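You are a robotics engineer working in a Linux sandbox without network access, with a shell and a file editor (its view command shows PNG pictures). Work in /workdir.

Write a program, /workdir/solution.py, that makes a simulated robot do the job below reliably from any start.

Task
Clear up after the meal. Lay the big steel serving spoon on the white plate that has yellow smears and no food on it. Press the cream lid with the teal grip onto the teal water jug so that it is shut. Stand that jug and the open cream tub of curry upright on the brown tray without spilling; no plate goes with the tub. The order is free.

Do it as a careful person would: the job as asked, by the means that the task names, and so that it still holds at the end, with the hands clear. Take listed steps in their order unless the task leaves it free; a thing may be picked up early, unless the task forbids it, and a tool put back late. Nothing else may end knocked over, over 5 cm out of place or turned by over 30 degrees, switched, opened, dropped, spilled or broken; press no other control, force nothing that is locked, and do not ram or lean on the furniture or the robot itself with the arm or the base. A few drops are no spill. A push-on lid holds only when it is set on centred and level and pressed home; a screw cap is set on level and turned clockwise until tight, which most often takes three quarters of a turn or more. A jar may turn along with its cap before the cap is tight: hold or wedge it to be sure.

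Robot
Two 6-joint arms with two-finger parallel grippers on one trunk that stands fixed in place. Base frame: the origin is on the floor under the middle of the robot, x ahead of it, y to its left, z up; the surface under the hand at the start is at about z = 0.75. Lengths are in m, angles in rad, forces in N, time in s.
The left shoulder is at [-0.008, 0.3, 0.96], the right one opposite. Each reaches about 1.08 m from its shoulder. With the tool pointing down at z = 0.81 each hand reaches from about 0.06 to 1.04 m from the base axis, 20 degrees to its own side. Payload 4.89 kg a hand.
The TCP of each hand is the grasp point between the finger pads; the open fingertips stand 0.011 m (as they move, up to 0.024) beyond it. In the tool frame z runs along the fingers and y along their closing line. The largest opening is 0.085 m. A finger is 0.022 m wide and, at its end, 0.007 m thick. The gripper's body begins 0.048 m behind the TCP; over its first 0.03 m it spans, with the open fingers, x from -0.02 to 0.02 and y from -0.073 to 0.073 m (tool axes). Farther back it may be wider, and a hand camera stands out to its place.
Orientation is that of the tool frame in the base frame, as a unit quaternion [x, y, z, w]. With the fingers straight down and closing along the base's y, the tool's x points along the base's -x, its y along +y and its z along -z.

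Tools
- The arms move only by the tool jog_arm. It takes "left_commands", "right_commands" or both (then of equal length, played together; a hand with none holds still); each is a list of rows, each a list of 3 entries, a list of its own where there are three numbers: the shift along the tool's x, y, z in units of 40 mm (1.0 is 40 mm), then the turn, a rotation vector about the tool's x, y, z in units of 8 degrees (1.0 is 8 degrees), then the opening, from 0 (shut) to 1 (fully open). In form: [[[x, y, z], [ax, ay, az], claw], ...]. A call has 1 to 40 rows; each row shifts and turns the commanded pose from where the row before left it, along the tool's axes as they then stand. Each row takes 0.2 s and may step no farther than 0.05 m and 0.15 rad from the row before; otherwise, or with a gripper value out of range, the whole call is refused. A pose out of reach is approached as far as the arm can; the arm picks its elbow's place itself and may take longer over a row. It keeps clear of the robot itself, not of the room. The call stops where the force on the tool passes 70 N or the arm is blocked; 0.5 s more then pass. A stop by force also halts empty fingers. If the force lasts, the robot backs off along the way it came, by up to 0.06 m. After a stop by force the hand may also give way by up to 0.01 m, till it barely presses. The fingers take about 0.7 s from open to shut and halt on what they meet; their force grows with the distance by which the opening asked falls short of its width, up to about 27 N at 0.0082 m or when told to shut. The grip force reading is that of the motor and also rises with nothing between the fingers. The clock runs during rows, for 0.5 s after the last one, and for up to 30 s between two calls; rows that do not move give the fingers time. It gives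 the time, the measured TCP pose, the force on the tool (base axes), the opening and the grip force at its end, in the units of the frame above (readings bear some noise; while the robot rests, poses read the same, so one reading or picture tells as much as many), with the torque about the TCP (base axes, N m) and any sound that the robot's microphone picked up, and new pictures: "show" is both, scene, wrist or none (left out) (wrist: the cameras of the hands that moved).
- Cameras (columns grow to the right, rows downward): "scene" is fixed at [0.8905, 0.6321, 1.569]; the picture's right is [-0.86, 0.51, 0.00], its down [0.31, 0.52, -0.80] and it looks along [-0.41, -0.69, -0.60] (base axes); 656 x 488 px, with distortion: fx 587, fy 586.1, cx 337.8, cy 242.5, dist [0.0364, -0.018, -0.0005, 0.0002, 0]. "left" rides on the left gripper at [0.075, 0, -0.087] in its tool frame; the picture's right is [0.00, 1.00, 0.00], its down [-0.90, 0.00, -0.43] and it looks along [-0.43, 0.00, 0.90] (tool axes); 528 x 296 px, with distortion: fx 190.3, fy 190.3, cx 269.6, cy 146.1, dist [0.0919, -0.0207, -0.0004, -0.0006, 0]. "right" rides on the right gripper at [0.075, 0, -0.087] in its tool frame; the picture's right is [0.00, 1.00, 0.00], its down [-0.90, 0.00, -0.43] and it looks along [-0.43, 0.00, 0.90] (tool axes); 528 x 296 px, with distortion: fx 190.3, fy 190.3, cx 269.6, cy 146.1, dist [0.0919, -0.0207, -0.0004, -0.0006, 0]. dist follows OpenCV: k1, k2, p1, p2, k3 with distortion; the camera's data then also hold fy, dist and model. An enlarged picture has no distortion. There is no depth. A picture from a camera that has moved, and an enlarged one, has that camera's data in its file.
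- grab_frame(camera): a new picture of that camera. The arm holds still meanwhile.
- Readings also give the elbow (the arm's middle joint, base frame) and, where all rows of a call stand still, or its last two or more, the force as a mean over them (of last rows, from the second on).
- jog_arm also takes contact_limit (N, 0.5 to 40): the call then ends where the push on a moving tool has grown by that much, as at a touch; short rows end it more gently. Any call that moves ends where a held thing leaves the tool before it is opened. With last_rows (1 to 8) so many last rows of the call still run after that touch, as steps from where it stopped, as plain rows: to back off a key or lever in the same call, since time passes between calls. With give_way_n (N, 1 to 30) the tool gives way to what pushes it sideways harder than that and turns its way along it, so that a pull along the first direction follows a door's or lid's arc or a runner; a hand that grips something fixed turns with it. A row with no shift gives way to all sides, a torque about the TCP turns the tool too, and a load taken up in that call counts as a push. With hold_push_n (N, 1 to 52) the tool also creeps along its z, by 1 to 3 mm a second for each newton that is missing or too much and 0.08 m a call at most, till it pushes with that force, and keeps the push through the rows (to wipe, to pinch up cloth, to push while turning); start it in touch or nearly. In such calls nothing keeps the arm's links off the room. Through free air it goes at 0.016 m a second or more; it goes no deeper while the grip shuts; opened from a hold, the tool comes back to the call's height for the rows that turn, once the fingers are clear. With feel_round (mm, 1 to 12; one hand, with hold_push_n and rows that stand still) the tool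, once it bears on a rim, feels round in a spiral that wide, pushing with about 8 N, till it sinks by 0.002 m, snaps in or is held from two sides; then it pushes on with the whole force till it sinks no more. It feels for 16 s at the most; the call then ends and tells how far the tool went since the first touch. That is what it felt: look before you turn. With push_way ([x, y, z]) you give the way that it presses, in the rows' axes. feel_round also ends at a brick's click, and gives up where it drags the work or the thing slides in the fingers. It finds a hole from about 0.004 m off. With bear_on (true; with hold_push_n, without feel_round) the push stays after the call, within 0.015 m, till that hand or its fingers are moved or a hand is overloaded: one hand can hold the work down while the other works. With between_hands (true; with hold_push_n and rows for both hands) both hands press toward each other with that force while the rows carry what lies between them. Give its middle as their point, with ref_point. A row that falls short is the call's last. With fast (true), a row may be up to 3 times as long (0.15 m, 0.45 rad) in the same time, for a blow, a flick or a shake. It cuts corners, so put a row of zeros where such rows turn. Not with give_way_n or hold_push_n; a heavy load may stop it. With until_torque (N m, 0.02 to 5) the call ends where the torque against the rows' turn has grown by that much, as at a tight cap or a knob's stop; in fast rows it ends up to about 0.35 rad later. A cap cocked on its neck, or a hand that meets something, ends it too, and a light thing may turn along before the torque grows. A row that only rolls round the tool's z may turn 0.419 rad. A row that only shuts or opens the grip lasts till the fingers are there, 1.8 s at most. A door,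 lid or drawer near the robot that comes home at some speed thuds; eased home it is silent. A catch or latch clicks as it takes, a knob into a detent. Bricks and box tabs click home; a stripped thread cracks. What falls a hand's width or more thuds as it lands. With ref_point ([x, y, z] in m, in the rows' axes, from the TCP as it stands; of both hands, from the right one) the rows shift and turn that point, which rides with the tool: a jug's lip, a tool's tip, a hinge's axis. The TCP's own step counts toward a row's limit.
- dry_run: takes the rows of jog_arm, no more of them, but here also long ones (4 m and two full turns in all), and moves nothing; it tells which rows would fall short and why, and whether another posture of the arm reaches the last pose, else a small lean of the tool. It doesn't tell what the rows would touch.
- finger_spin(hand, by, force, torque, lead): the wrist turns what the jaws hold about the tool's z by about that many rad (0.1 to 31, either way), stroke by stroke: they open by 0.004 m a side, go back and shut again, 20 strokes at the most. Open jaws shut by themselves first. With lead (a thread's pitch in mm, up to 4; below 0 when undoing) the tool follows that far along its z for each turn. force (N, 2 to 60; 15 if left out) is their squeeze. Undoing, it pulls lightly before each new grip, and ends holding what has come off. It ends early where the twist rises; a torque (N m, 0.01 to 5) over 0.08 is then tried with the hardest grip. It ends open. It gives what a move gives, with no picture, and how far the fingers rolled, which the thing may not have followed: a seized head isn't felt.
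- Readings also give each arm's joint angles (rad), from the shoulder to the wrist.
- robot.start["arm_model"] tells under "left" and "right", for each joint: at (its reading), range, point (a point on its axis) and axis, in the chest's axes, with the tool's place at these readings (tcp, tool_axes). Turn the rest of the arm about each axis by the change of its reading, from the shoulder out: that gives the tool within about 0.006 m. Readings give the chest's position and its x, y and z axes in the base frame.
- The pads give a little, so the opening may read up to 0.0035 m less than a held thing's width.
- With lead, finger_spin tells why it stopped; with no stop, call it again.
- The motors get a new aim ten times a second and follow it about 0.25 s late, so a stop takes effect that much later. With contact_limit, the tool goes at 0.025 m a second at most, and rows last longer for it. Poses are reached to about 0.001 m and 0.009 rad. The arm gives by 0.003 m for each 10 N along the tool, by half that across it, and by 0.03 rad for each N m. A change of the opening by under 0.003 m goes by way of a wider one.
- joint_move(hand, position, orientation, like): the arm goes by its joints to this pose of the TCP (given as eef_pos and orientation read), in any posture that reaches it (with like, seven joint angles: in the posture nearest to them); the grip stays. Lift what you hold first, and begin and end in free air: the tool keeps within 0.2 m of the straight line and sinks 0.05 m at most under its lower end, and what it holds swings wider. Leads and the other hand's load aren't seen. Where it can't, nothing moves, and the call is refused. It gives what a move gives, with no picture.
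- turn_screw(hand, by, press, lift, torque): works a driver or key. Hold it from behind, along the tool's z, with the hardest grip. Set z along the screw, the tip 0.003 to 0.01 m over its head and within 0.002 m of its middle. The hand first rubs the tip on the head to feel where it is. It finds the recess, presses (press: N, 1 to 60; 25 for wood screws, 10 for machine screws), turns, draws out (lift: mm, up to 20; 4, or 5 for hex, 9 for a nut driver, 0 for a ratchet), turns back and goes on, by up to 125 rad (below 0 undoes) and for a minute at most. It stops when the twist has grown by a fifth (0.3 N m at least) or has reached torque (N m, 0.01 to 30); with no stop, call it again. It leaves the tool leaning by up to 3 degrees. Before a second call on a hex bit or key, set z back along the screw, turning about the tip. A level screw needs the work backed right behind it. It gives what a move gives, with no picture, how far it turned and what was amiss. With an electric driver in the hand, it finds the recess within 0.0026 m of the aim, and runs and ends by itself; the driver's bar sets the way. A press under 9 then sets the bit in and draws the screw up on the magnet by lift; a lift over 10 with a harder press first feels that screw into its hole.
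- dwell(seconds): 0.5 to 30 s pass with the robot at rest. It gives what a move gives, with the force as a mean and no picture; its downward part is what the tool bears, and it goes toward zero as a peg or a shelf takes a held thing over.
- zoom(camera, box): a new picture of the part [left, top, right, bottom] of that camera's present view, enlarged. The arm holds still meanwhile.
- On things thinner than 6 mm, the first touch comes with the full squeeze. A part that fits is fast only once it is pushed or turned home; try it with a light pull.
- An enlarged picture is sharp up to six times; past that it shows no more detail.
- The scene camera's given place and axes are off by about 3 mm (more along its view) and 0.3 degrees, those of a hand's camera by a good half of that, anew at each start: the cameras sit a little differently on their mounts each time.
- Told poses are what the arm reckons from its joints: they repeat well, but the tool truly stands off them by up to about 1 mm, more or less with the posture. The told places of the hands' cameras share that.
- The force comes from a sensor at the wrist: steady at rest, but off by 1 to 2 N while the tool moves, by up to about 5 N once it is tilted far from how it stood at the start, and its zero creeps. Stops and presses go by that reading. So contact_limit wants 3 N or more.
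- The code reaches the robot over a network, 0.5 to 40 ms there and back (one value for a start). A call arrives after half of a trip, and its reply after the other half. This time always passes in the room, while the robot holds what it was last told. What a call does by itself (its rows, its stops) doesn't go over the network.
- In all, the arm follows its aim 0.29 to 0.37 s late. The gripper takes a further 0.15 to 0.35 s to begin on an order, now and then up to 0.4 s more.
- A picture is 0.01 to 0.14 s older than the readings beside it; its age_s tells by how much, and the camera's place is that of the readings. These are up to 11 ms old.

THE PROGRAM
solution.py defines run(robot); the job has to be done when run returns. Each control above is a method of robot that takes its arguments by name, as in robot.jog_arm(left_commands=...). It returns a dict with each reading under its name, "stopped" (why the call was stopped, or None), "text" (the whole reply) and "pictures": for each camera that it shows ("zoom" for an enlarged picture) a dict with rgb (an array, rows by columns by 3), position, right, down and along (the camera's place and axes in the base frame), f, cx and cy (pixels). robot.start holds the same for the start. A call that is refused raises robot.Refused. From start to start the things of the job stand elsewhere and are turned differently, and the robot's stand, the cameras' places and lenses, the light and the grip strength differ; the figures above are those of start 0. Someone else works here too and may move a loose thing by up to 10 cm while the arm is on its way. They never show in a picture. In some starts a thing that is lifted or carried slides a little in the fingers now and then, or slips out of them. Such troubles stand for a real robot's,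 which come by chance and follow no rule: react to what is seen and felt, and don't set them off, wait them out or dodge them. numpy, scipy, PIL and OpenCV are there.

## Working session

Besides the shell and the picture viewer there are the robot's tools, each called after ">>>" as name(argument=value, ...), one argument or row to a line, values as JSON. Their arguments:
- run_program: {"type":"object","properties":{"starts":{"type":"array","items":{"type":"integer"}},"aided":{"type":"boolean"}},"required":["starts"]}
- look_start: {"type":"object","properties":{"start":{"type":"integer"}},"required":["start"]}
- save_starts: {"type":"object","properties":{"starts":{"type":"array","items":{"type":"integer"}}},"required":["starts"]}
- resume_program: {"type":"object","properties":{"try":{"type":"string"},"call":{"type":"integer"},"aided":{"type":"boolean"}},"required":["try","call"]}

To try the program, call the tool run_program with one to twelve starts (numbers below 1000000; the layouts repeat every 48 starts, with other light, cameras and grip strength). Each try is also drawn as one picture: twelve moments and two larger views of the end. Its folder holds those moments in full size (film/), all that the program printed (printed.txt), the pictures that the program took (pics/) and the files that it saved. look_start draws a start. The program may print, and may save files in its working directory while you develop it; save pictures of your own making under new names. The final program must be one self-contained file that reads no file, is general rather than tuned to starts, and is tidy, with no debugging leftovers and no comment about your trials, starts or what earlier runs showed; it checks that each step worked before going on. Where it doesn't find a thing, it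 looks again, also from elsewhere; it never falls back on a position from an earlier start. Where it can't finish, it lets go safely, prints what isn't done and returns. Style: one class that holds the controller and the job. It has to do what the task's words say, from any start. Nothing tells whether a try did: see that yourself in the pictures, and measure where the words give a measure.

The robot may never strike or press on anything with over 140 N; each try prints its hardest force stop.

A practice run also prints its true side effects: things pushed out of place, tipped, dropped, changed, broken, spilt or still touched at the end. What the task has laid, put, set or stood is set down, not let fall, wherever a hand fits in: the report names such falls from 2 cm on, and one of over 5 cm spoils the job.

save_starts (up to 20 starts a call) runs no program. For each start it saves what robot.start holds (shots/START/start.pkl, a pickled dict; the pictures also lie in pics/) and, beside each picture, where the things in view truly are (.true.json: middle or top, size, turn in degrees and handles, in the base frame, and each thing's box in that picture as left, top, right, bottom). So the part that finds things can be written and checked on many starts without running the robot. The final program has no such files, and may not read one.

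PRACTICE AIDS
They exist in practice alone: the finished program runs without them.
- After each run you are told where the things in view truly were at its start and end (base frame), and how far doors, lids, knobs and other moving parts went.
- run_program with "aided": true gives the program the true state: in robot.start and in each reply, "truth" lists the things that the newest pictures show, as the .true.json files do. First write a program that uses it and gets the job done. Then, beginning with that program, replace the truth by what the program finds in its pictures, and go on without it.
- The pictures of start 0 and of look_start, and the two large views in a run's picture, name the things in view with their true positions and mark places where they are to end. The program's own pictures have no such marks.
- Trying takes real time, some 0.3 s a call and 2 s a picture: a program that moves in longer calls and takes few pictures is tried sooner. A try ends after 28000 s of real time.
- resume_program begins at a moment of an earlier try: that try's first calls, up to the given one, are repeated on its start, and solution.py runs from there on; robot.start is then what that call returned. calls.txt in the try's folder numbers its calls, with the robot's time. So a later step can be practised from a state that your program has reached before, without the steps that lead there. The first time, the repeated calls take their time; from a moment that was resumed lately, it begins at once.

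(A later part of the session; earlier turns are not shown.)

```bash
cd /workdir && md5sum solution.py dev/v1.py && ls runs | tail -12 && ls runs/021_start20* && ls runs/021_start20*/film
```

```text
64cbfa2bc2b71f34c75d172fdb7e4f39  solution.py
64cbfa2bc2b71f34c75d172fdb7e4f39  dev/v1.py
020_start154
020_start157
021_start20
021_start21
021_start22
021_start23
021_start24
021_start25
021_start26
021_start27
021_start28
021_start29
calls.txt
film
film.png
pics
printed.txt
solution.py
00_0s.png
01_15s.png
02_38s.png
03_52s.png
04_65s.png
05_85s.png
06_101s.png
07_121s.png
08_137s.png
09_158s.png
10_189s.png
11_212s.png
```

View /workdir/runs/021_start21/film.png

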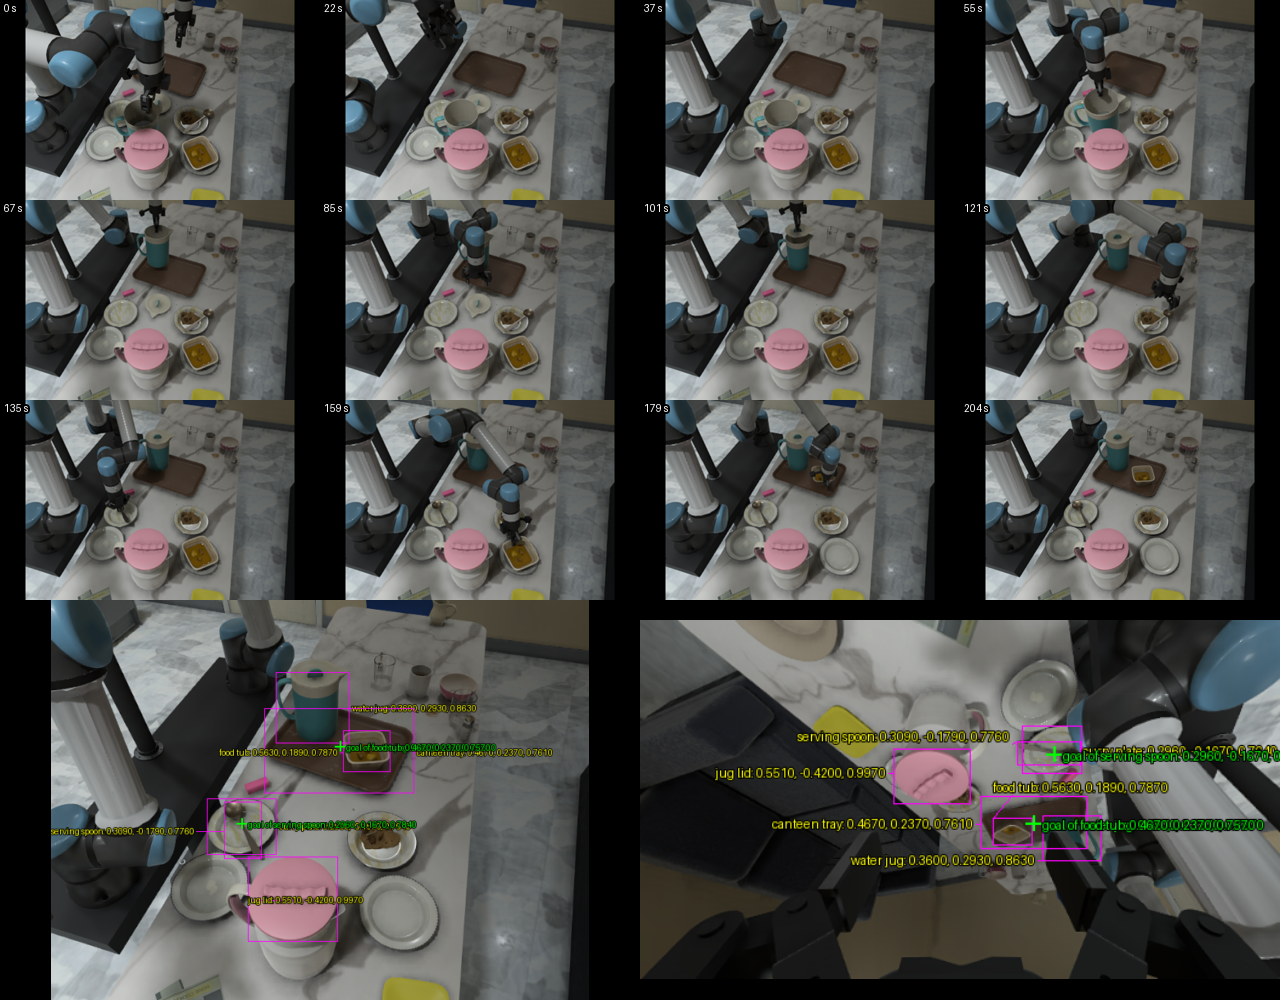

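```bash
cd /workdir && python3 -c "
from PIL import Image
im=Image.open('runs/021_start21/film.png'); print(im.size)
im=Image.open('runs/021_start20/film/11_212s.png'); print(im.size)
"; for s in 20 21 22 23 24 25 26 27 28 29; do echo == $s; cat runs/021_start$s/printed.txt; done
```

```text
(1280, 1000)
(640, 400)
== 20
All done.
== 21
All done.
== 22
All done.
== 23
Setback: the jug has slid in the fingers.
Setback: the jug has slid in the fingers.
All done.
== 24
All done.
== 25
Setback: the lid has slid in the fingers.
All done.
== 26
All done.
== 27
All done.
== 28
All done.
== 29
All done.
```

```bash
cd /workdir && cat > dev/ends.py <<'E'
import sys,glob
from PIL import Image, ImageDraw
run=sys.argv[1]; starts=sys.argv[2:]
ims=[]
for s in starts:
    f=sorted(glob.glob(f'runs/{run}_start{s}/film/*.png'))[-1]
    im=Image.open(f).convert('RGB'); ImageDraw.Draw(im).text((4,4),s,fill=(255,255,0)); ims.append(im)
w,h=ims[0].size
n=len(ims); c=2; r=(n+1)//2
M=Image.new('RGB',(w*c,h*r))
for i,im in enumerate(ims): M.paste(im,((i%c)*w,(i//c)*h))
M.save(sys.stdout.buffer,'PNG')
E
python3 dev/ends.py 021 20 22 23 24 > view/m1.png; python3 dev/ends.py 021 25 26 27 28 29 > view/m2.png; ls runs/021_start22/pics | tail -8
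```

```text
179_right.json
179_right.png
180_zoom.json
180_zoom.png
181_right.json
181_right.png
182_zoom.json
182_zoom.png
```

View /workdir/view/m1.png

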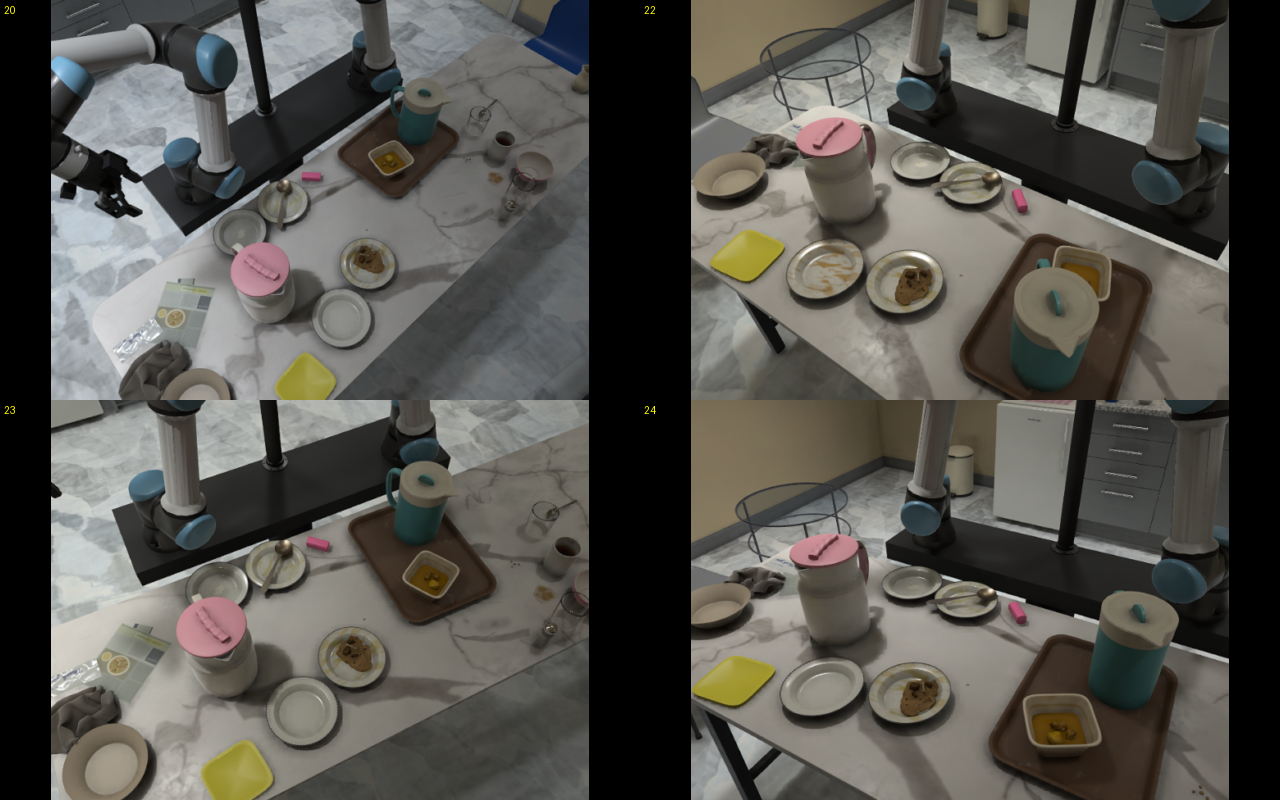

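View /workdir/view/m2.png

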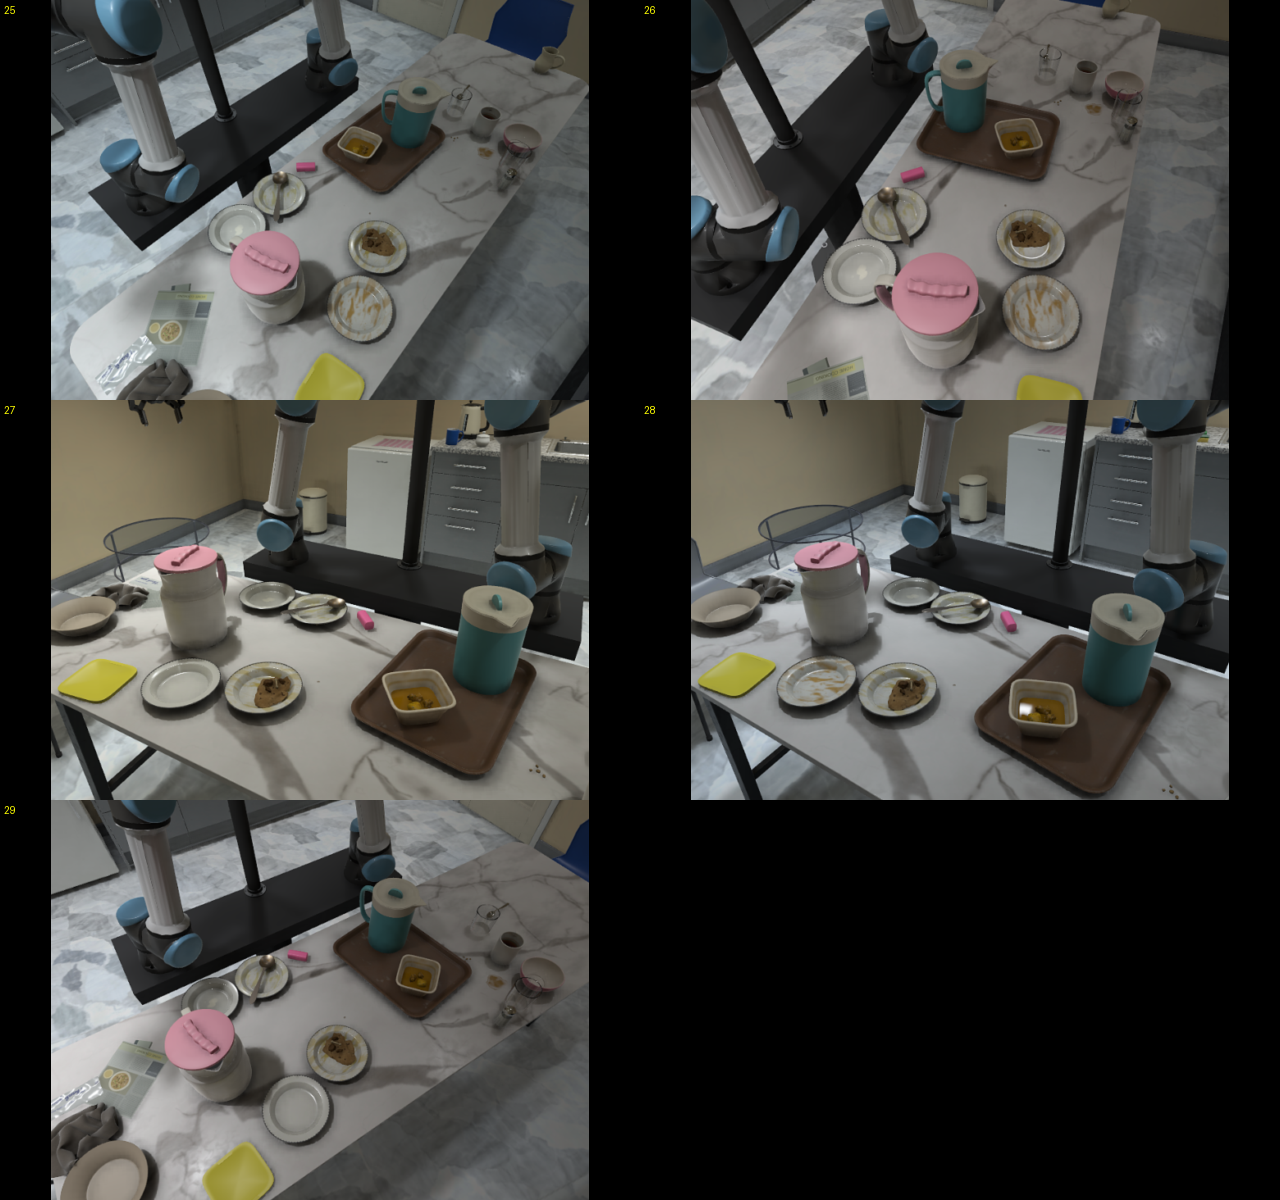

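>>> run_program(
  starts=[30,31,32,33,34,35,36,37],
)

```text
start 30: the program ran to its end; ended at 194 s after 155 calls; force stops 0; side effects: none; picture: runs/022_start30/film.png
truly, at the start (base frame, m): serving spoon middle [0.717, -0.107, 0.78], turned -125.0 degrees; curry plate middle [0.296, -0.167, 0.764], turned -50.0 degrees; water jug middle [0.46, -0.264, 0.859], turned 28.0 degrees; canteen tray middle [0.429, 0.267, 0.761], turned 15.0 degrees; food tub middle [0.749, -0.295, 0.788], turned -52.0 degrees; jug lid middle [0.551, -0.42, 0.997], turned 2.0 degrees; water jug middle [0.529, -0.421, 0.869], turned 2.0 degrees; jug lid middle [0.47, -0.056, 0.764], turned -90.0 degrees; chicken scrap middle [0.63, -0.082, 0.765], turned -117.0 degrees; chicken bone middle [0.645, -0.089, 0.766], turned -142.0 degrees; chicken scrap middle [0.672, -0.095, 0.765], turned -105.0 degrees; chicken scrap middle [0.651, -0.109, 0.767], turned -70.0 degrees; flatbread piece middle [0.665, -0.092, 0.758]; yoghurt plate middle [0.296, -0.355, 0.764], turned -15.0 degrees
truly, at the end (base frame, m): serving spoon middle [0.308, -0.179, 0.776], turned -44.0 degrees; curry plate middle [0.296, -0.167, 0.764], turned -50.0 degrees; water jug middle [0.358, 0.316, 0.863], turned -40.0 degrees; canteen tray middle [0.429, 0.267, 0.761], turned 15.0 degrees; food tub middle [0.54, 0.255, 0.787], turned -135.0 degrees; jug lid middle [0.551, -0.42, 0.997], turned 2.0 degrees
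All done.

start 31: the program ran to its end; ended at 216 s after 160 calls; force stops 0; side effects: none; picture: runs/022_start31/film.png
truly, at the start (base frame, m): serving spoon middle [0.767, -0.107, 0.78], turned -125.0 degrees; curry plate middle [0.346, -0.167, 0.764], turned -50.0 degrees; water jug middle [0.51, -0.264, 0.859], turned 28.0 degrees; canteen tray middle [0.6, 0.276, 0.761], turned 5.0 degrees; food tub middle [0.799, -0.295, 0.788], turned -52.0 degrees; jug lid middle [0.601, -0.42, 0.997], turned 2.0 degrees; water jug middle [0.579, -0.421, 0.869], turned 2.0 degrees; potato piece middle [0.776, -0.297, 0.777], turned -128.0 degrees; yoghurt plate middle [0.346, -0.355, 0.764], turned -15.0 degrees; chicken piece middle [0.806, -0.316, 0.776], turned -28.0 degrees; chicken piece middle [0.808, -0.278, 0.777], turned -50.0 degrees; underplate middle [0.802, -0.291, 0.764], turned -70.0 degrees
truly, at the end (base frame, m): serving spoon middle [0.354, -0.175, 0.777], turned -43.0 degrees; curry plate middle [0.346, -0.167, 0.764], turned -50.0 degrees; water jug middle [0.698, 0.246, 0.863], turned 24.0 degrees; canteen tray middle [0.6, 0.276, 0.761], turned 5.0 degrees; food tub middle [0.49, 0.308, 0.787], turned -24.0 degrees; jug lid middle [0.601, -0.42, 0.997], turned 2.0 degrees
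All done.

start 32: the program ran to its end; ended at 203 s after 148 calls; force stops 0; side effects: none; picture: runs/022_start32/film.png
truly, at the start (base frame, m): serving spoon middle [0.767, -0.107, 0.78], turned -125.0 degrees; curry plate middle [0.346, -0.167, 0.764], turned -50.0 degrees; water jug middle [0.51, -0.264, 0.859], turned 28.0 degrees; canteen tray middle [0.544, 0.258, 0.761], turned -168.0 degrees; food tub middle [0.799, -0.295, 0.788], turned -52.0 degrees; jug lid middle [0.601, -0.42, 0.997], turned 2.0 degrees; water jug middle [0.579, -0.421, 0.869], turned 2.0 degrees; jug lid middle [0.52, -0.056, 0.764], turned -90.0 degrees; toothpick holder middle [0.329, -0.011, 0.764], turned -46.0 degrees; yoghurt plate middle [0.346, -0.355, 0.764], turned -15.0 degrees
truly, at the end (base frame, m): serving spoon middle [0.358, -0.179, 0.776], turned -48.0 degrees; curry plate middle [0.346, -0.167, 0.764], turned -50.0 degrees; water jug middle [0.437, 0.232, 0.863], turned 29.0 degrees; canteen tray middle [0.544, 0.258, 0.761], turned -168.0 degrees; food tub middle [0.657, 0.244, 0.787], turned -78.0 degrees; jug lid middle [0.601, -0.42, 0.997], turned 2.0 degrees
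All done.

start 33: the program ran to its end; ended at 214 s after 159 calls; force stops 0; side effects: none; picture: runs/022_start33/film.png
truly, at the start (base frame, m): serving spoon middle [0.767, -0.107, 0.78], turned -125.0 degrees; curry plate middle [0.346, -0.167, 0.764], turned -50.0 degrees; water jug middle [0.51, -0.264, 0.859], turned 28.0 degrees; canteen tray middle [0.619, 0.264, 0.761], turned 4.0 degrees; food tub middle [0.799, -0.295, 0.788], turned -52.0 degrees; jug lid middle [0.601, -0.42, 0.997], turned 2.0 degrees; water jug middle [0.579, -0.421, 0.869], turned 2.0 degrees; toothpick holder middle [0.329, -0.011, 0.764], turned -46.0 degrees; jug lid middle [0.52, -0.056, 0.764], turned -90.0 degrees
truly, at the end (base frame, m): serving spoon middle [0.363, -0.186, 0.775], turned -48.0 degrees; curry plate middle [0.346, -0.167, 0.764], turned -50.0 degrees; water jug middle [0.716, 0.272, 0.863], turned 39.0 degrees; canteen tray middle [0.619, 0.264, 0.761], turned 4.0 degrees; food tub middle [0.512, 0.302, 0.787], turned -25.0 degrees; jug lid middle [0.601, -0.42, 0.997], turned 2.0 degrees
All done.

start 34: the program ran to its end; ended at 200 s after 144 calls; force stops 0; side effects: none; picture: runs/022_start34/film.png
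truly, at the start (base frame, m): serving spoon middle [0.717, -0.157, 0.78], turned -125.0 degrees; curry plate middle [0.296, -0.217, 0.764], turned -50.0 degrees; water jug middle [0.46, -0.314, 0.859], turned 28.0 degrees; canteen tray middle [0.565, 0.182, 0.761], turned 174.0 degrees; food tub middle [0.749, -0.345, 0.788], turned -52.0 degrees; jug lid middle [0.551, -0.47, 0.997], turned 2.0 degrees; water jug middle [0.529, -0.471, 0.869], turned 2.0 degrees
truly, at the end (base frame, m): serving spoon middle [0.307, -0.226, 0.777], turned -43.0 degrees; curry plate middle [0.296, -0.217, 0.764], turned -50.0 degrees; water jug middle [0.454, 0.19, 0.863], turned 26.0 degrees; canteen tray middle [0.565, 0.182, 0.761], turned 174.0 degrees; food tub middle [0.667, 0.138, 0.787], turned -156.0 degrees; jug lid middle [0.551, -0.47, 0.997], turned 2.0 degrees
All done.

start 35: the program ran to its end; ended at 183 s after 140 calls; force stops 0; side effects: none; picture: runs/022_start35/film.png
truly, at the start (base frame, m): serving spoon middle [0.717, -0.157, 0.78], turned -125.0 degrees; curry plate middle [0.296, -0.217, 0.764], turned -50.0 degrees; water jug middle [0.46, -0.314, 0.859], turned 28.0 degrees; canteen tray middle [0.538, 0.182, 0.761], turned 6.0 degrees; food tub middle [0.749, -0.345, 0.788], turned -52.0 degrees; jug lid middle [0.551, -0.47, 0.997], turned 2.0 degrees; water jug middle [0.529, -0.471, 0.869], turned 2.0 degrees; yoghurt plate middle [0.296, -0.405, 0.764], turned -15.0 degrees; jug lid middle [0.47, -0.106, 0.764], turned -90.0 degrees; potato piece middle [0.727, -0.347, 0.777], turned -128.0 degrees; chicken piece middle [0.756, -0.366, 0.776], turned -28.0 degrees; chicken piece middle [0.758,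 -0.328, 0.777], turned -50.0 degrees; underplate middle [0.752, -0.341, 0.764], turned -70.0 degrees; toothpick holder middle [0.279, -0.061, 0.764], turned -46.0 degrees; newspaper sheet middle [0.403, -0.711, 0.751], its own corners [[0.401, -0.582, 0.751], [0.276, -0.688, 0.752], [0.405, -0.84, 0.75], [0.53, -0.734, 0.753]], 100% lying open; chicken scrap middle [0.63, -0.132, 0.765], turned -117.0 degrees
truly, at the end (base frame, m): serving spoon middle [0.304, -0.225, 0.777], turned -45.0 degrees; curry plate middle [0.296, -0.217, 0.764], turned -50.0 degrees; water jug middle [0.428, 0.173, 0.863], turned 37.0 degrees; canteen tray middle [0.538, 0.182, 0.761], turned 6.0 degrees; food tub middle [0.643, 0.16, 0.787], turned -145.0 degrees; jug lid middle [0.551, -0.47, 0.997], turned 2.0 degrees
All done.

start 36: the program ran to its end; ended at 195 s after 156 calls; force stops 0; side effects: none; picture: runs/022_start36/film.png
truly, at the start (base frame, m): serving spoon middle [0.717, -0.107, 0.78], turned -125.0 degrees; curry plate middle [0.296, -0.167, 0.764], turned -50.0 degrees; water jug middle [0.46, -0.264, 0.859], turned 28.0 degrees; canteen tray middle [0.584, 0.241, 0.761], turned -176.0 degrees; food tub middle [0.749, -0.295, 0.788], turned -52.0 degrees; jug lid middle [0.551, -0.42, 0.997], turned 2.0 degrees; water jug middle [0.529, -0.421, 0.869], turned 2.0 degrees; potato piece middle [0.727, -0.297, 0.777], turned -128.0 degrees; jug lid middle [0.47, -0.056, 0.764], turned -90.0 degrees; yoghurt plate middle [0.296, -0.355, 0.764], turned -15.0 degrees; chicken piece middle [0.756, -0.316, 0.776], turned -28.0 degrees; chicken piece middle [0.758, -0.278, 0.777], turned -50.0 degrees
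truly, at the end (base frame, m): serving spoon middle [0.306, -0.176, 0.777], turned -45.0 degrees; curry plate middle [0.296, -0.167, 0.764], turned -50.0 degrees; water jug middle [0.684, 0.248, 0.863], turned 35.0 degrees; canteen tray middle [0.584, 0.241, 0.761], turned -176.0 degrees; food tub middle [0.481, 0.28, 0.787], turned -26.0 degrees; jug lid middle [0.551, -0.42, 0.997], turned 2.0 degrees
All done.

start 37: the program ran to its end; ended at 197 s after 155 calls; force stops 0; side effects: none; picture: runs/022_start37/film.png
truly, at the start (base frame, m): serving spoon middle [0.717, -0.057, 0.78], turned -125.0 degrees; curry plate middle [0.296, -0.117, 0.764], turned -50.0 degrees; water jug middle [0.46, -0.214, 0.859], turned 28.0 degrees; canteen tray middle [0.468, 0.32, 0.761], turned -12.0 degrees; food tub middle [0.749, -0.245, 0.788], turned -52.0 degrees; jug lid middle [0.551, -0.37, 0.997], turned 2.0 degrees; water jug middle [0.529, -0.371, 0.869], turned 2.0 degrees; jug lid middle [0.47, -0.006, 0.764], turned -90.0 degrees; potato piece middle [0.726, -0.247, 0.777], turned -128.0 degrees; chicken scrap middle [0.63, -0.032, 0.765], turned -117.0 degrees; chicken piece middle [0.756, -0.266, 0.776], turned -28.0 degrees; chicken bone middle [0.645, -0.039, 0.766], turned -142.0 degrees; chicken piece middle [0.758, -0.228, 0.777], turned -50.0 degrees
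truly, at the end (base frame, m): serving spoon middle [0.302, -0.126, 0.777], turned -48.0 degrees; curry plate middle [0.296, -0.117, 0.764], turned -50.0 degrees; water jug middle [0.378, 0.39, 0.863], turned 6.0 degrees; canteen tray middle [0.468, 0.32, 0.761], turned -12.0 degrees; food tub middle [0.554, 0.255, 0.787], turned 122.0 degrees; jug lid middle [0.403, 0.392, 0.974], turned 5.0 degrees; jug lid middle [0.551, -0.37, 0.997], turned 2.0 degrees
All done.
```

```bash
cd /workdir; python3 dev/ends.py 022 30 31 32 33 > view/m1.png; python3 dev/ends.py 022 34 35 36 37 > view/m2.png
```

```text
(no output)
```

View /workdir/view/m1.png

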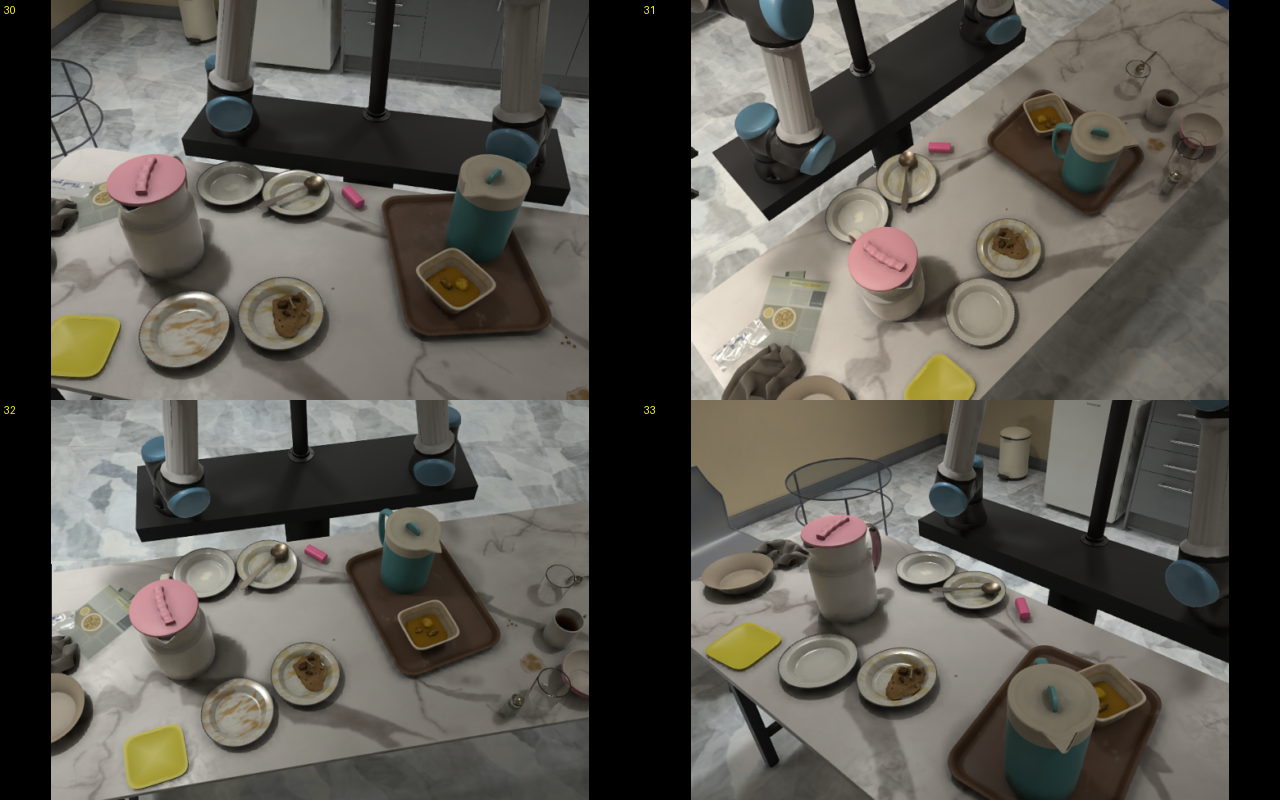

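View /workdir/view/m2.png

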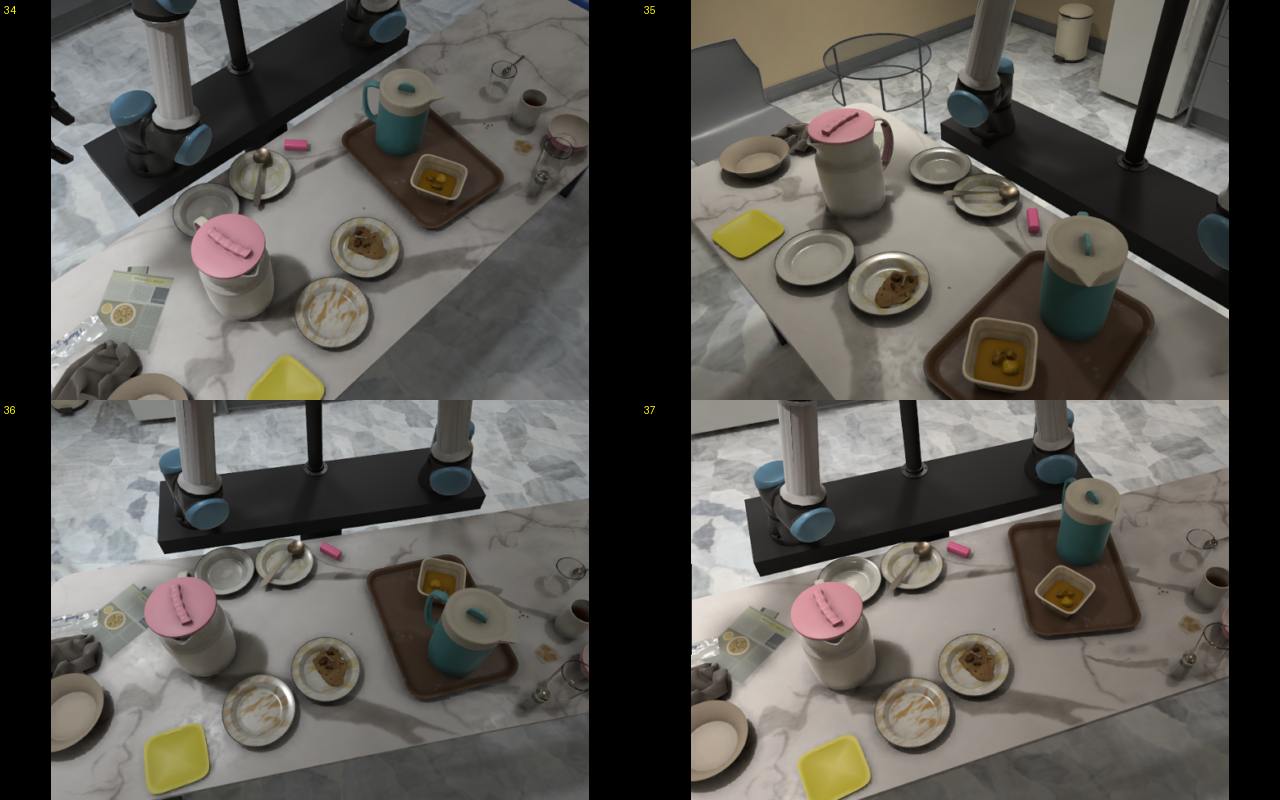

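```bash
cd /workdir && sed -n 1,330p solution.py
```

```text
"""Clear up after the meal: jug and curry tub onto the tray, lid onto the jug, spoon onto its plate.

Things are found by matching their outlines and colours in the pictures.
A place is (x, y, z, turn, pitch, roll): of a thing's outline, or of a hand's TCP.
At (0, 0, 0) a hand points down and closes along y, with its camera on the near side.
Lengths are in m, angles in degrees, forces in N.
"""
import itertools
import re
from collections import namedtuple

import cv2
import numpy as np
from scipy.spatial.transform import Rotation

TABLE = 0.75
SIDES = {"left": 1, "right": -1}
TOOL_FLIP = np.array([-1.0, 1.0, -1.0])  # between the axes of a hand's place and those of its tool frame


# ---------------------------------------------------------------- geometry

def place(xy, z, turn=0.0, pitch=0.0, roll=0.0):
    return np.array([xy[0], xy[1], z, turn, pitch, roll], float)


def raised(at, by):
    return at + np.array([0, 0, by, 0, 0, 0])


def toward(angle):
    return np.stack([np.cos(np.radians(angle)), np.sin(np.radians(angle))], -1)


def bearing(vector):
    return np.degrees(np.arctan2(vector[..., 1], vector[..., 0]))


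def wrapped(angle):
    return (angle + 180.0) % 360.0 - 180.0


def unit(vectors):
    return vectors / np.linalg.norm(vectors, axis=-1, keepdims=True)


def apart(a, b):
    return float(np.hypot(a[0] - b[0], a[1] - b[1]))


def is_leaning(at):
    return np.hypot(at[4], at[5]) > 4


def axes(at):
    """Rotation matrices of one place or of many. A positive pitch lowers the +x end."""
    turns = Rotation.from_euler("ZYX", at[..., 3:].reshape(-1, 3), degrees=True)
    return turns.as_matrix().reshape(*at.shape[:-1], 3, 3)


def angles(matrix):
    return Rotation.from_matrix(matrix).as_euler("ZYX", degrees=True)


def spread(at, points):
    """Where points given in a place's own axes lie, for one place or for many."""
    return at[..., None, :3] + np.asarray(points) @ np.swapaxes(axes(at), -1, -2)


def joined(at, offset):
    """Where a place given in another place's own axes lies. Either may be many."""
    position = at[..., :3] + (axes(at) @ offset[..., :3, None])[..., 0]
    return np.concatenate([position, angles(axes(at) @ axes(offset))], -1)


def inverse(at):
    return np.r_[-at[:3] @ axes(at), angles(axes(at).T)]


def backed(at, by):
    """A hand's place drawn back along its fingers."""
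    return joined(at, place((0, 0), by))


# ---------------------------------------------------------------- what the things look like

Shape = namedtuple("Shape", "heights points tangents colour patch halo turns tilt sure")


def arc(radius, start=0.0, end=360.0, centre=(0.0, 0.0)):
    return np.array(centre) + np.array(radius) * toward(np.linspace(start, end, 60))


def rounded_box(length, width, corner):
    inner = np.array([length, width]) / 2 - corner
    line = np.vstack([arc(corner, a, a + 90, inner * np.sign(toward(a + 45))) for a in (0, 90, 180, 270)])
    return np.vstack([line, line[:1]])


def spouted(radius, tip):
    return np.vstack([(tip, 0), arc(radius, 21, 339), (tip, 0)])


def grid(xs, ys, z):
    return np.array([(x, y, z) for x in xs for y in ys])


def level(points, z):
    return np.c_[points, np.full(len(points), z)]


def traced(lines, count):
    """Evenly spaced points of some lines, with their tangents."""
    lines = [line if line.shape[1] == 3 else level(line, 0.0) for line in lines]
    starts = np.vstack([line[:-1] for line in lines])
    steps = np.vstack([np.diff(line, axis=0) for line in lines])
    lengths = np.linalg.norm(steps, axis=1)
    ends = np.cumsum(lengths)
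    marks = (np.arange(count) + 0.5) / count * ends[-1]
    i = np.searchsorted(ends, marks)
    tangents = steps[i] / lengths[i, None]
    return starts[i] + tangents * (marks - ends[i] + lengths[i])[:, None], tangents


def dotted(line, z, count=16):
    return traced([level(line, z)], count)[0]


def shape(heights, lines, colour=None, patch=None, halo=None, turns=range(0, 360, 4), tilt=0.0, sure=0.6):
    """An outline and the heights over the table at which to seek it.

    Its colour is on the patch and not on the halo. It counts as seen from a likeness of `sure`.
    """
    return Shape(heights, *traced(lines, 180), colour, patch, halo, turns, tilt, sure)


SPOON_SIDE = np.array([(-105, 0), (-100, 5), (-91, 8.5), (-80, 9.8), (-60, 9), (-40, 7.2), (-20, 5.6),
                       (0, 4.7), (20, 4.6), (36, 5), (46, 8.5)]) / 1000
SHAPES = {
    "tray": shape([0.02], [rounded_box(0.428, 0.318, 0.042), level(rounded_box(0.392, 0.282, 0.03), -0.016)],
                  "brown", dotted(rounded_box(0.41, 0.3, 0.04), 0, 32), dotted(rounded_box(0.45, 0.34, 0.05), 0, 32),
                  range(-90, 90, 2), sure=0.52),
    "jug": shape([0.22], [spouted(0.0753, 0.106), arc(0.0722, 25, 335)],
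                 "teal", grid(np.linspace(-0.106, -0.086, 5), (-0.004, 0.004), -0.014), dotted(arc(0.045), -0.014)),
    "lid": shape([0.016, 0.034, 0.226], [spouted(0.0745, 0.107)],
                 "teal", grid(np.linspace(-0.018, 0.018, 9), (0,), 0.008), dotted(arc(0.042), 0.008)),
    "tub": shape([0.067, 0.084], [rounded_box(0.141, 0.1335, 0.026), rounded_box(0.13, 0.1225, 0.022)],
                 "curry", grid(np.linspace(-0.04, 0.04, 5), np.linspace(-0.036, 0.036, 5), -0.04),
                 dotted(rounded_box(0.135, 0.128, 0.022), -0.04), range(-90, 90, 4)),
    "spoon": shape([0.033, 0.021, 0.009],
                   [SPOON_SIDE, SPOON_SIDE * (1, -1), arc((0.029, 0.0273), -160, 160, (0.075, 0))],
                   "steel", dotted(arc(0.018, centre=(0.075, 0)), 0), dotted(arc(0.038, -150, 150, (0.075, 0)), 0),
                   range(0, 360, 3), tilt=3.0),
    "plate": shape([0.027], [arc(0.0925), arc(0.0895)], turns=[0], sure=0.55),
    "other jug": shape([0.243], [arc(0.081)], "pink", dotted(arc(0.065), 0), dotted(arc(0.1), 0), [0]),
}
# The edges of an open finger's pad that its hand's camera sees, in the axes of the hand's place.
PAD_EDGES = np.array([(-11.3, 43.5, -11), (-11.3, 43.5, 27.6), (-11.3, 51.8, 27.6), (-11.3, 51.8, -11),
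                      (-11.3, 43.5, -11), (11.3, 43.5, -11), (11.3, 43.5, 20)]) / 1000
PADS = shape([], [PAD_EDGES, PAD_EDGES * (1, -1, 1)])
# Bounds of log(red / green) and of log(green / blue), with the light's own tint taken out.
COLOURS = {
    "teal": ((-2.0, -0.14), (-0.13, 0.2)),
    "curry": ((0.1, 0.7), (0.7, 9.0)),
    "brown": ((0.07, 0.38), (0.02, 0.33)),
    "pink": ((0.17, 0.6), (-0.25, 0.04)),
    "steel": ((0.05, 0.19), (0.08, 0.31)),
}


# ---------------------------------------------------------------- finding things in pictures

def developed(picture):
    """The picture with its logarithm and its white-balanced tints added."""
    light = np.log(picture["rgb"].astype(np.float32) + 6)
    smooth = cv2.GaussianBlur(light, (0, 0), 0.9)
    tint = smooth[..., :2] - smooth[..., 1:]
    pale = (smooth[..., 1] >= np.percentile(smooth[..., 1], 60)) & (np.abs(tint).max(-1) < 0.3)
    if pale.any():
        tint = tint - np.median(tint[pale], axis=0)
    return dict(picture, light=light, tint=tint)


def project(picture, points):
    """Column and row of points in a picture, and whether they are in view."""
    rays = points - picture["position"]
    depth = np.maximum(rays @ picture["along"], 1e-3)
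    x, y = rays @ picture["right"] / depth, rays @ picture["down"] / depth
    r2 = np.minimum(x * x + y * y, 3.0)
    k1, k2, p1, p2, k3 = picture.get("dist", np.zeros(5))
    radial = 1 + r2 * (k1 + r2 * (k2 + r2 * k3))
    u = picture["cx"] - 0.5 + picture["f"] * (x * radial + 2 * p1 * x * y + p2 * (r2 + 2 * x * x))
    v = picture["cy"] - 0.5 + picture.get("fy", picture["f"]) * (y * radial + p1 * (r2 + 2 * y * y) + 2 * p2 * x * y)
    rows, columns = picture["rgb"].shape[:2]
    return u, v, (r2 < 3.0) & (u > 1) & (u < columns - 2) & (v > 1) & (v < rows - 2)


def sample(picture, image, points):
    """An image's values at a two-dimensional array of points, and whether they are in view."""
    u, v, seen = project(picture, points)
    return cv2.remap(image, u.astype(np.float32), v.astype(np.float32), cv2.INTER_LINEAR,
                     borderMode=cv2.BORDER_REPLICATE), seen


def pixel_size(picture, at):
    return float(np.linalg.norm(at[:3] - picture["position"]) / picture["f"])


def plane_grid(at, count, cell):
    """A square of points in a place's plane; its x grows along the first index, its y along the second."""
    offsets = np.arange(-count, count + 1) * cell
    return spread(at, np.dstack(np.meshgrid(offsets, offsets, [0.0], indexing="ij")))


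def colour_mask(picture, colour):
    low, high = np.transpose(COLOURS[colour])
    return ((picture["tint"] > low) & (picture["tint"] < high)).all(-1).astype(np.float32)


def edge_maps(picture, plane, blur, ways):
    """For each of so many directions, how clearly an edge faces that way at each point of a plane."""
    top, seen = sample(picture, cv2.GaussianBlur(picture["light"], (0, 0), blur), plane)
    gx, gy = (cv2.Sobel(top, cv2.CV_32F, *order, scale=1 / 8) for order in ((0, 1), (1, 0)))
    cos, sin = (gx * gx - gy * gy).mean(-1), (2 * gx * gy).mean(-1)
    power = np.hypot(cos, sin) + 1e-12
    clear = power / (power + 0.012 ** 2) * cv2.erode(seen.astype(np.float32), None)
    return [cv2.dilate(clear * np.maximum((cos * c + sin * s) / power, 0) ** 6, np.ones((3, 3)))
            for c, s in toward(np.arange(ways) * 360 / ways).astype(np.float32)]


def candidates(picture, name, near, radius, most):
    """(score, place) where a thing's outline and colour fit best, within a radius and in the same plane."""
    form, ways = SHAPES[name], 18
    size = np.linalg.norm(form.points, axis=1).max() + 0.02
    cell = max(0.9 * pixel_size(picture, near), size / 70, radius / 200)
    inner, border = int(radius / cell) + 1, int(size / cell) + 2
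    plane = plane_grid(near, inner + border, cell)
    edges = edge_maps(picture, plane, max(0.6, 0.5 * cell / pixel_size(picture, near)), ways)
    if form.colour:
        coloured = np.multiply(*sample(picture, colour_mask(picture, form.colour), plane + (0, 0, form.patch[0, 2])))

    def gathered(maps, points):
        total = np.zeros((2 * inner + 1,) * 2, np.float32)
        for image, (i, j) in zip(maps, np.rint(points[:, :2] / cell).astype(int) + border):
            total += image[i:i + 2 * inner + 1, j:j + 2 * inner + 1]
        return total / len(points)

    scores = []
    for turn in form.turns:
        turned = axes(place((0, 0), 0, turn)).T
        facing = np.rint((bearing(form.tangents[::2] @ turned) + 90) * ways / 180).astype(int) % ways
        score = gathered([edges[k] for k in facing], form.points[::2] @ turned)
        if form.colour:
            patch, halo = (gathered(itertools.repeat(coloured), p @ turned) for p in (form.patch, form.halo))
            score *= (0.3 + 0.7 * patch) * (1 - 0.7 * halo)
        scores.append(score)
    best, best_turn = np.max(scores, axis=0), np.argmax(scores, axis=0)
    found = []
    for _ in range(most):
        i, j = np.unravel_index(best.argmax(), best.shape)
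        if best[i, j] < 0.2:
            break
        offset = place(np.subtract((i, j), inner) * cell, 0, form.turns[best_turn[i, j]])
        found.append((best[i, j], joined(near, offset)))
        cv2.circle(best, (int(j), int(i)), int(0.25 * size / cell), 0, -1)
    return found


def edge_strengths(picture, image, span, form, places):
    """How much more the light changes across an outline than along it, at each point of it."""
    points = spread(places, form.points)
    rays = unit(points - picture["position"])
    across = unit(np.cross(rays, form.tangents @ np.swapaxes(axes(places), -1, -2)))

    def change(way):
        (a, seen), (b, _) = (sample(picture, image, points + s * way) for s in (span, -span))
        return np.sqrt(((a - b) ** 2).mean(-1)) * seen

    return np.maximum(change(across) - 2 * change(np.cross(rays, across)), 0)


def fitted(pictures, form, at, slack):
    """A place moved onto the edges in some pictures; `slack` is how far each of its six numbers may be off."""
    pixels = np.array([pixel_size(picture, at) for picture in pictures])
    random = np.random.default_rng(0)
    ray = at[:3] - pictures[0]["position"]
    for spans, share in ((np.maximum(0.002, 1.3 * pixels), 1.0), (np.maximum(0.0007, 0.8 * pixels), 0.4)):
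        views = [(picture, cv2.GaussianBlur(picture["light"], (0, 0), 0.7 * span / pixel), span)
                 for picture, span, pixel in zip(pictures, spans, pixels)]
        width = np.multiply(slack, share)
        for _ in range(8):
            steps = random.normal(size=(120, 6)) * width
            tries = at + steps
            tries[:, :2] += steps[:, 2:3] * ray[:2] / ray[2]
            scores = sum(np.log1p(edge_strengths(*view, form, tries) / 0.04).mean(-1) for view in views)
            best = np.argsort(scores)[-15:]
            at, width = tries[best].mean(0), 0.3 * width + 0.7 * np.sqrt((steps[best] ** 2).mean(0))
    return at


def outline_shown(picture, form, at):
    """The share of an outline that shows at a place."""
    pixel = pixel_size(picture, at)
    span = max(0.001, pixel)
    image = cv2.GaussianBlur(picture["light"], (0, 0), 0.7 * span / pixel)
    return float(np.minimum(edge_strengths(picture, image, span, form, at[None]) / 0.04, 1).mean())


def likeness(picture, form, at):
    """The share of an outline that shows at a place, lessened where the colours do not suit."""
    score = outline_shown(picture, form, at)
    if form.colour:
        mask = colour_mask(picture, form.colour)
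        patch, halo = (coloured[seen].sum() / max(seen.sum(), 1) for coloured, seen in
                       (sample(picture, mask, spread(at[None], p)) for p in (form.patch, form.halo)))
        score *= min(1.0, 0.2 + 1.6 * patch) * (1 - 0.7 * halo)
    return score


def ranked(pairs):
    return sorted(pairs, key=lambda pair: -pair[0])


def sightings(picture, name, near, radius, most, leans):
    """(likeness, place) of what looks like a thing within a radius, the best first."""
    form = SHAPES[name]
    rough = [pair for height, lean in itertools.product(form.heights, leans)
             for pair in candidates(picture, name, place(near, TABLE + height, 0, *lean), radius, most)]
    found = []
    for _, at in ranked(rough)[:most]:
```

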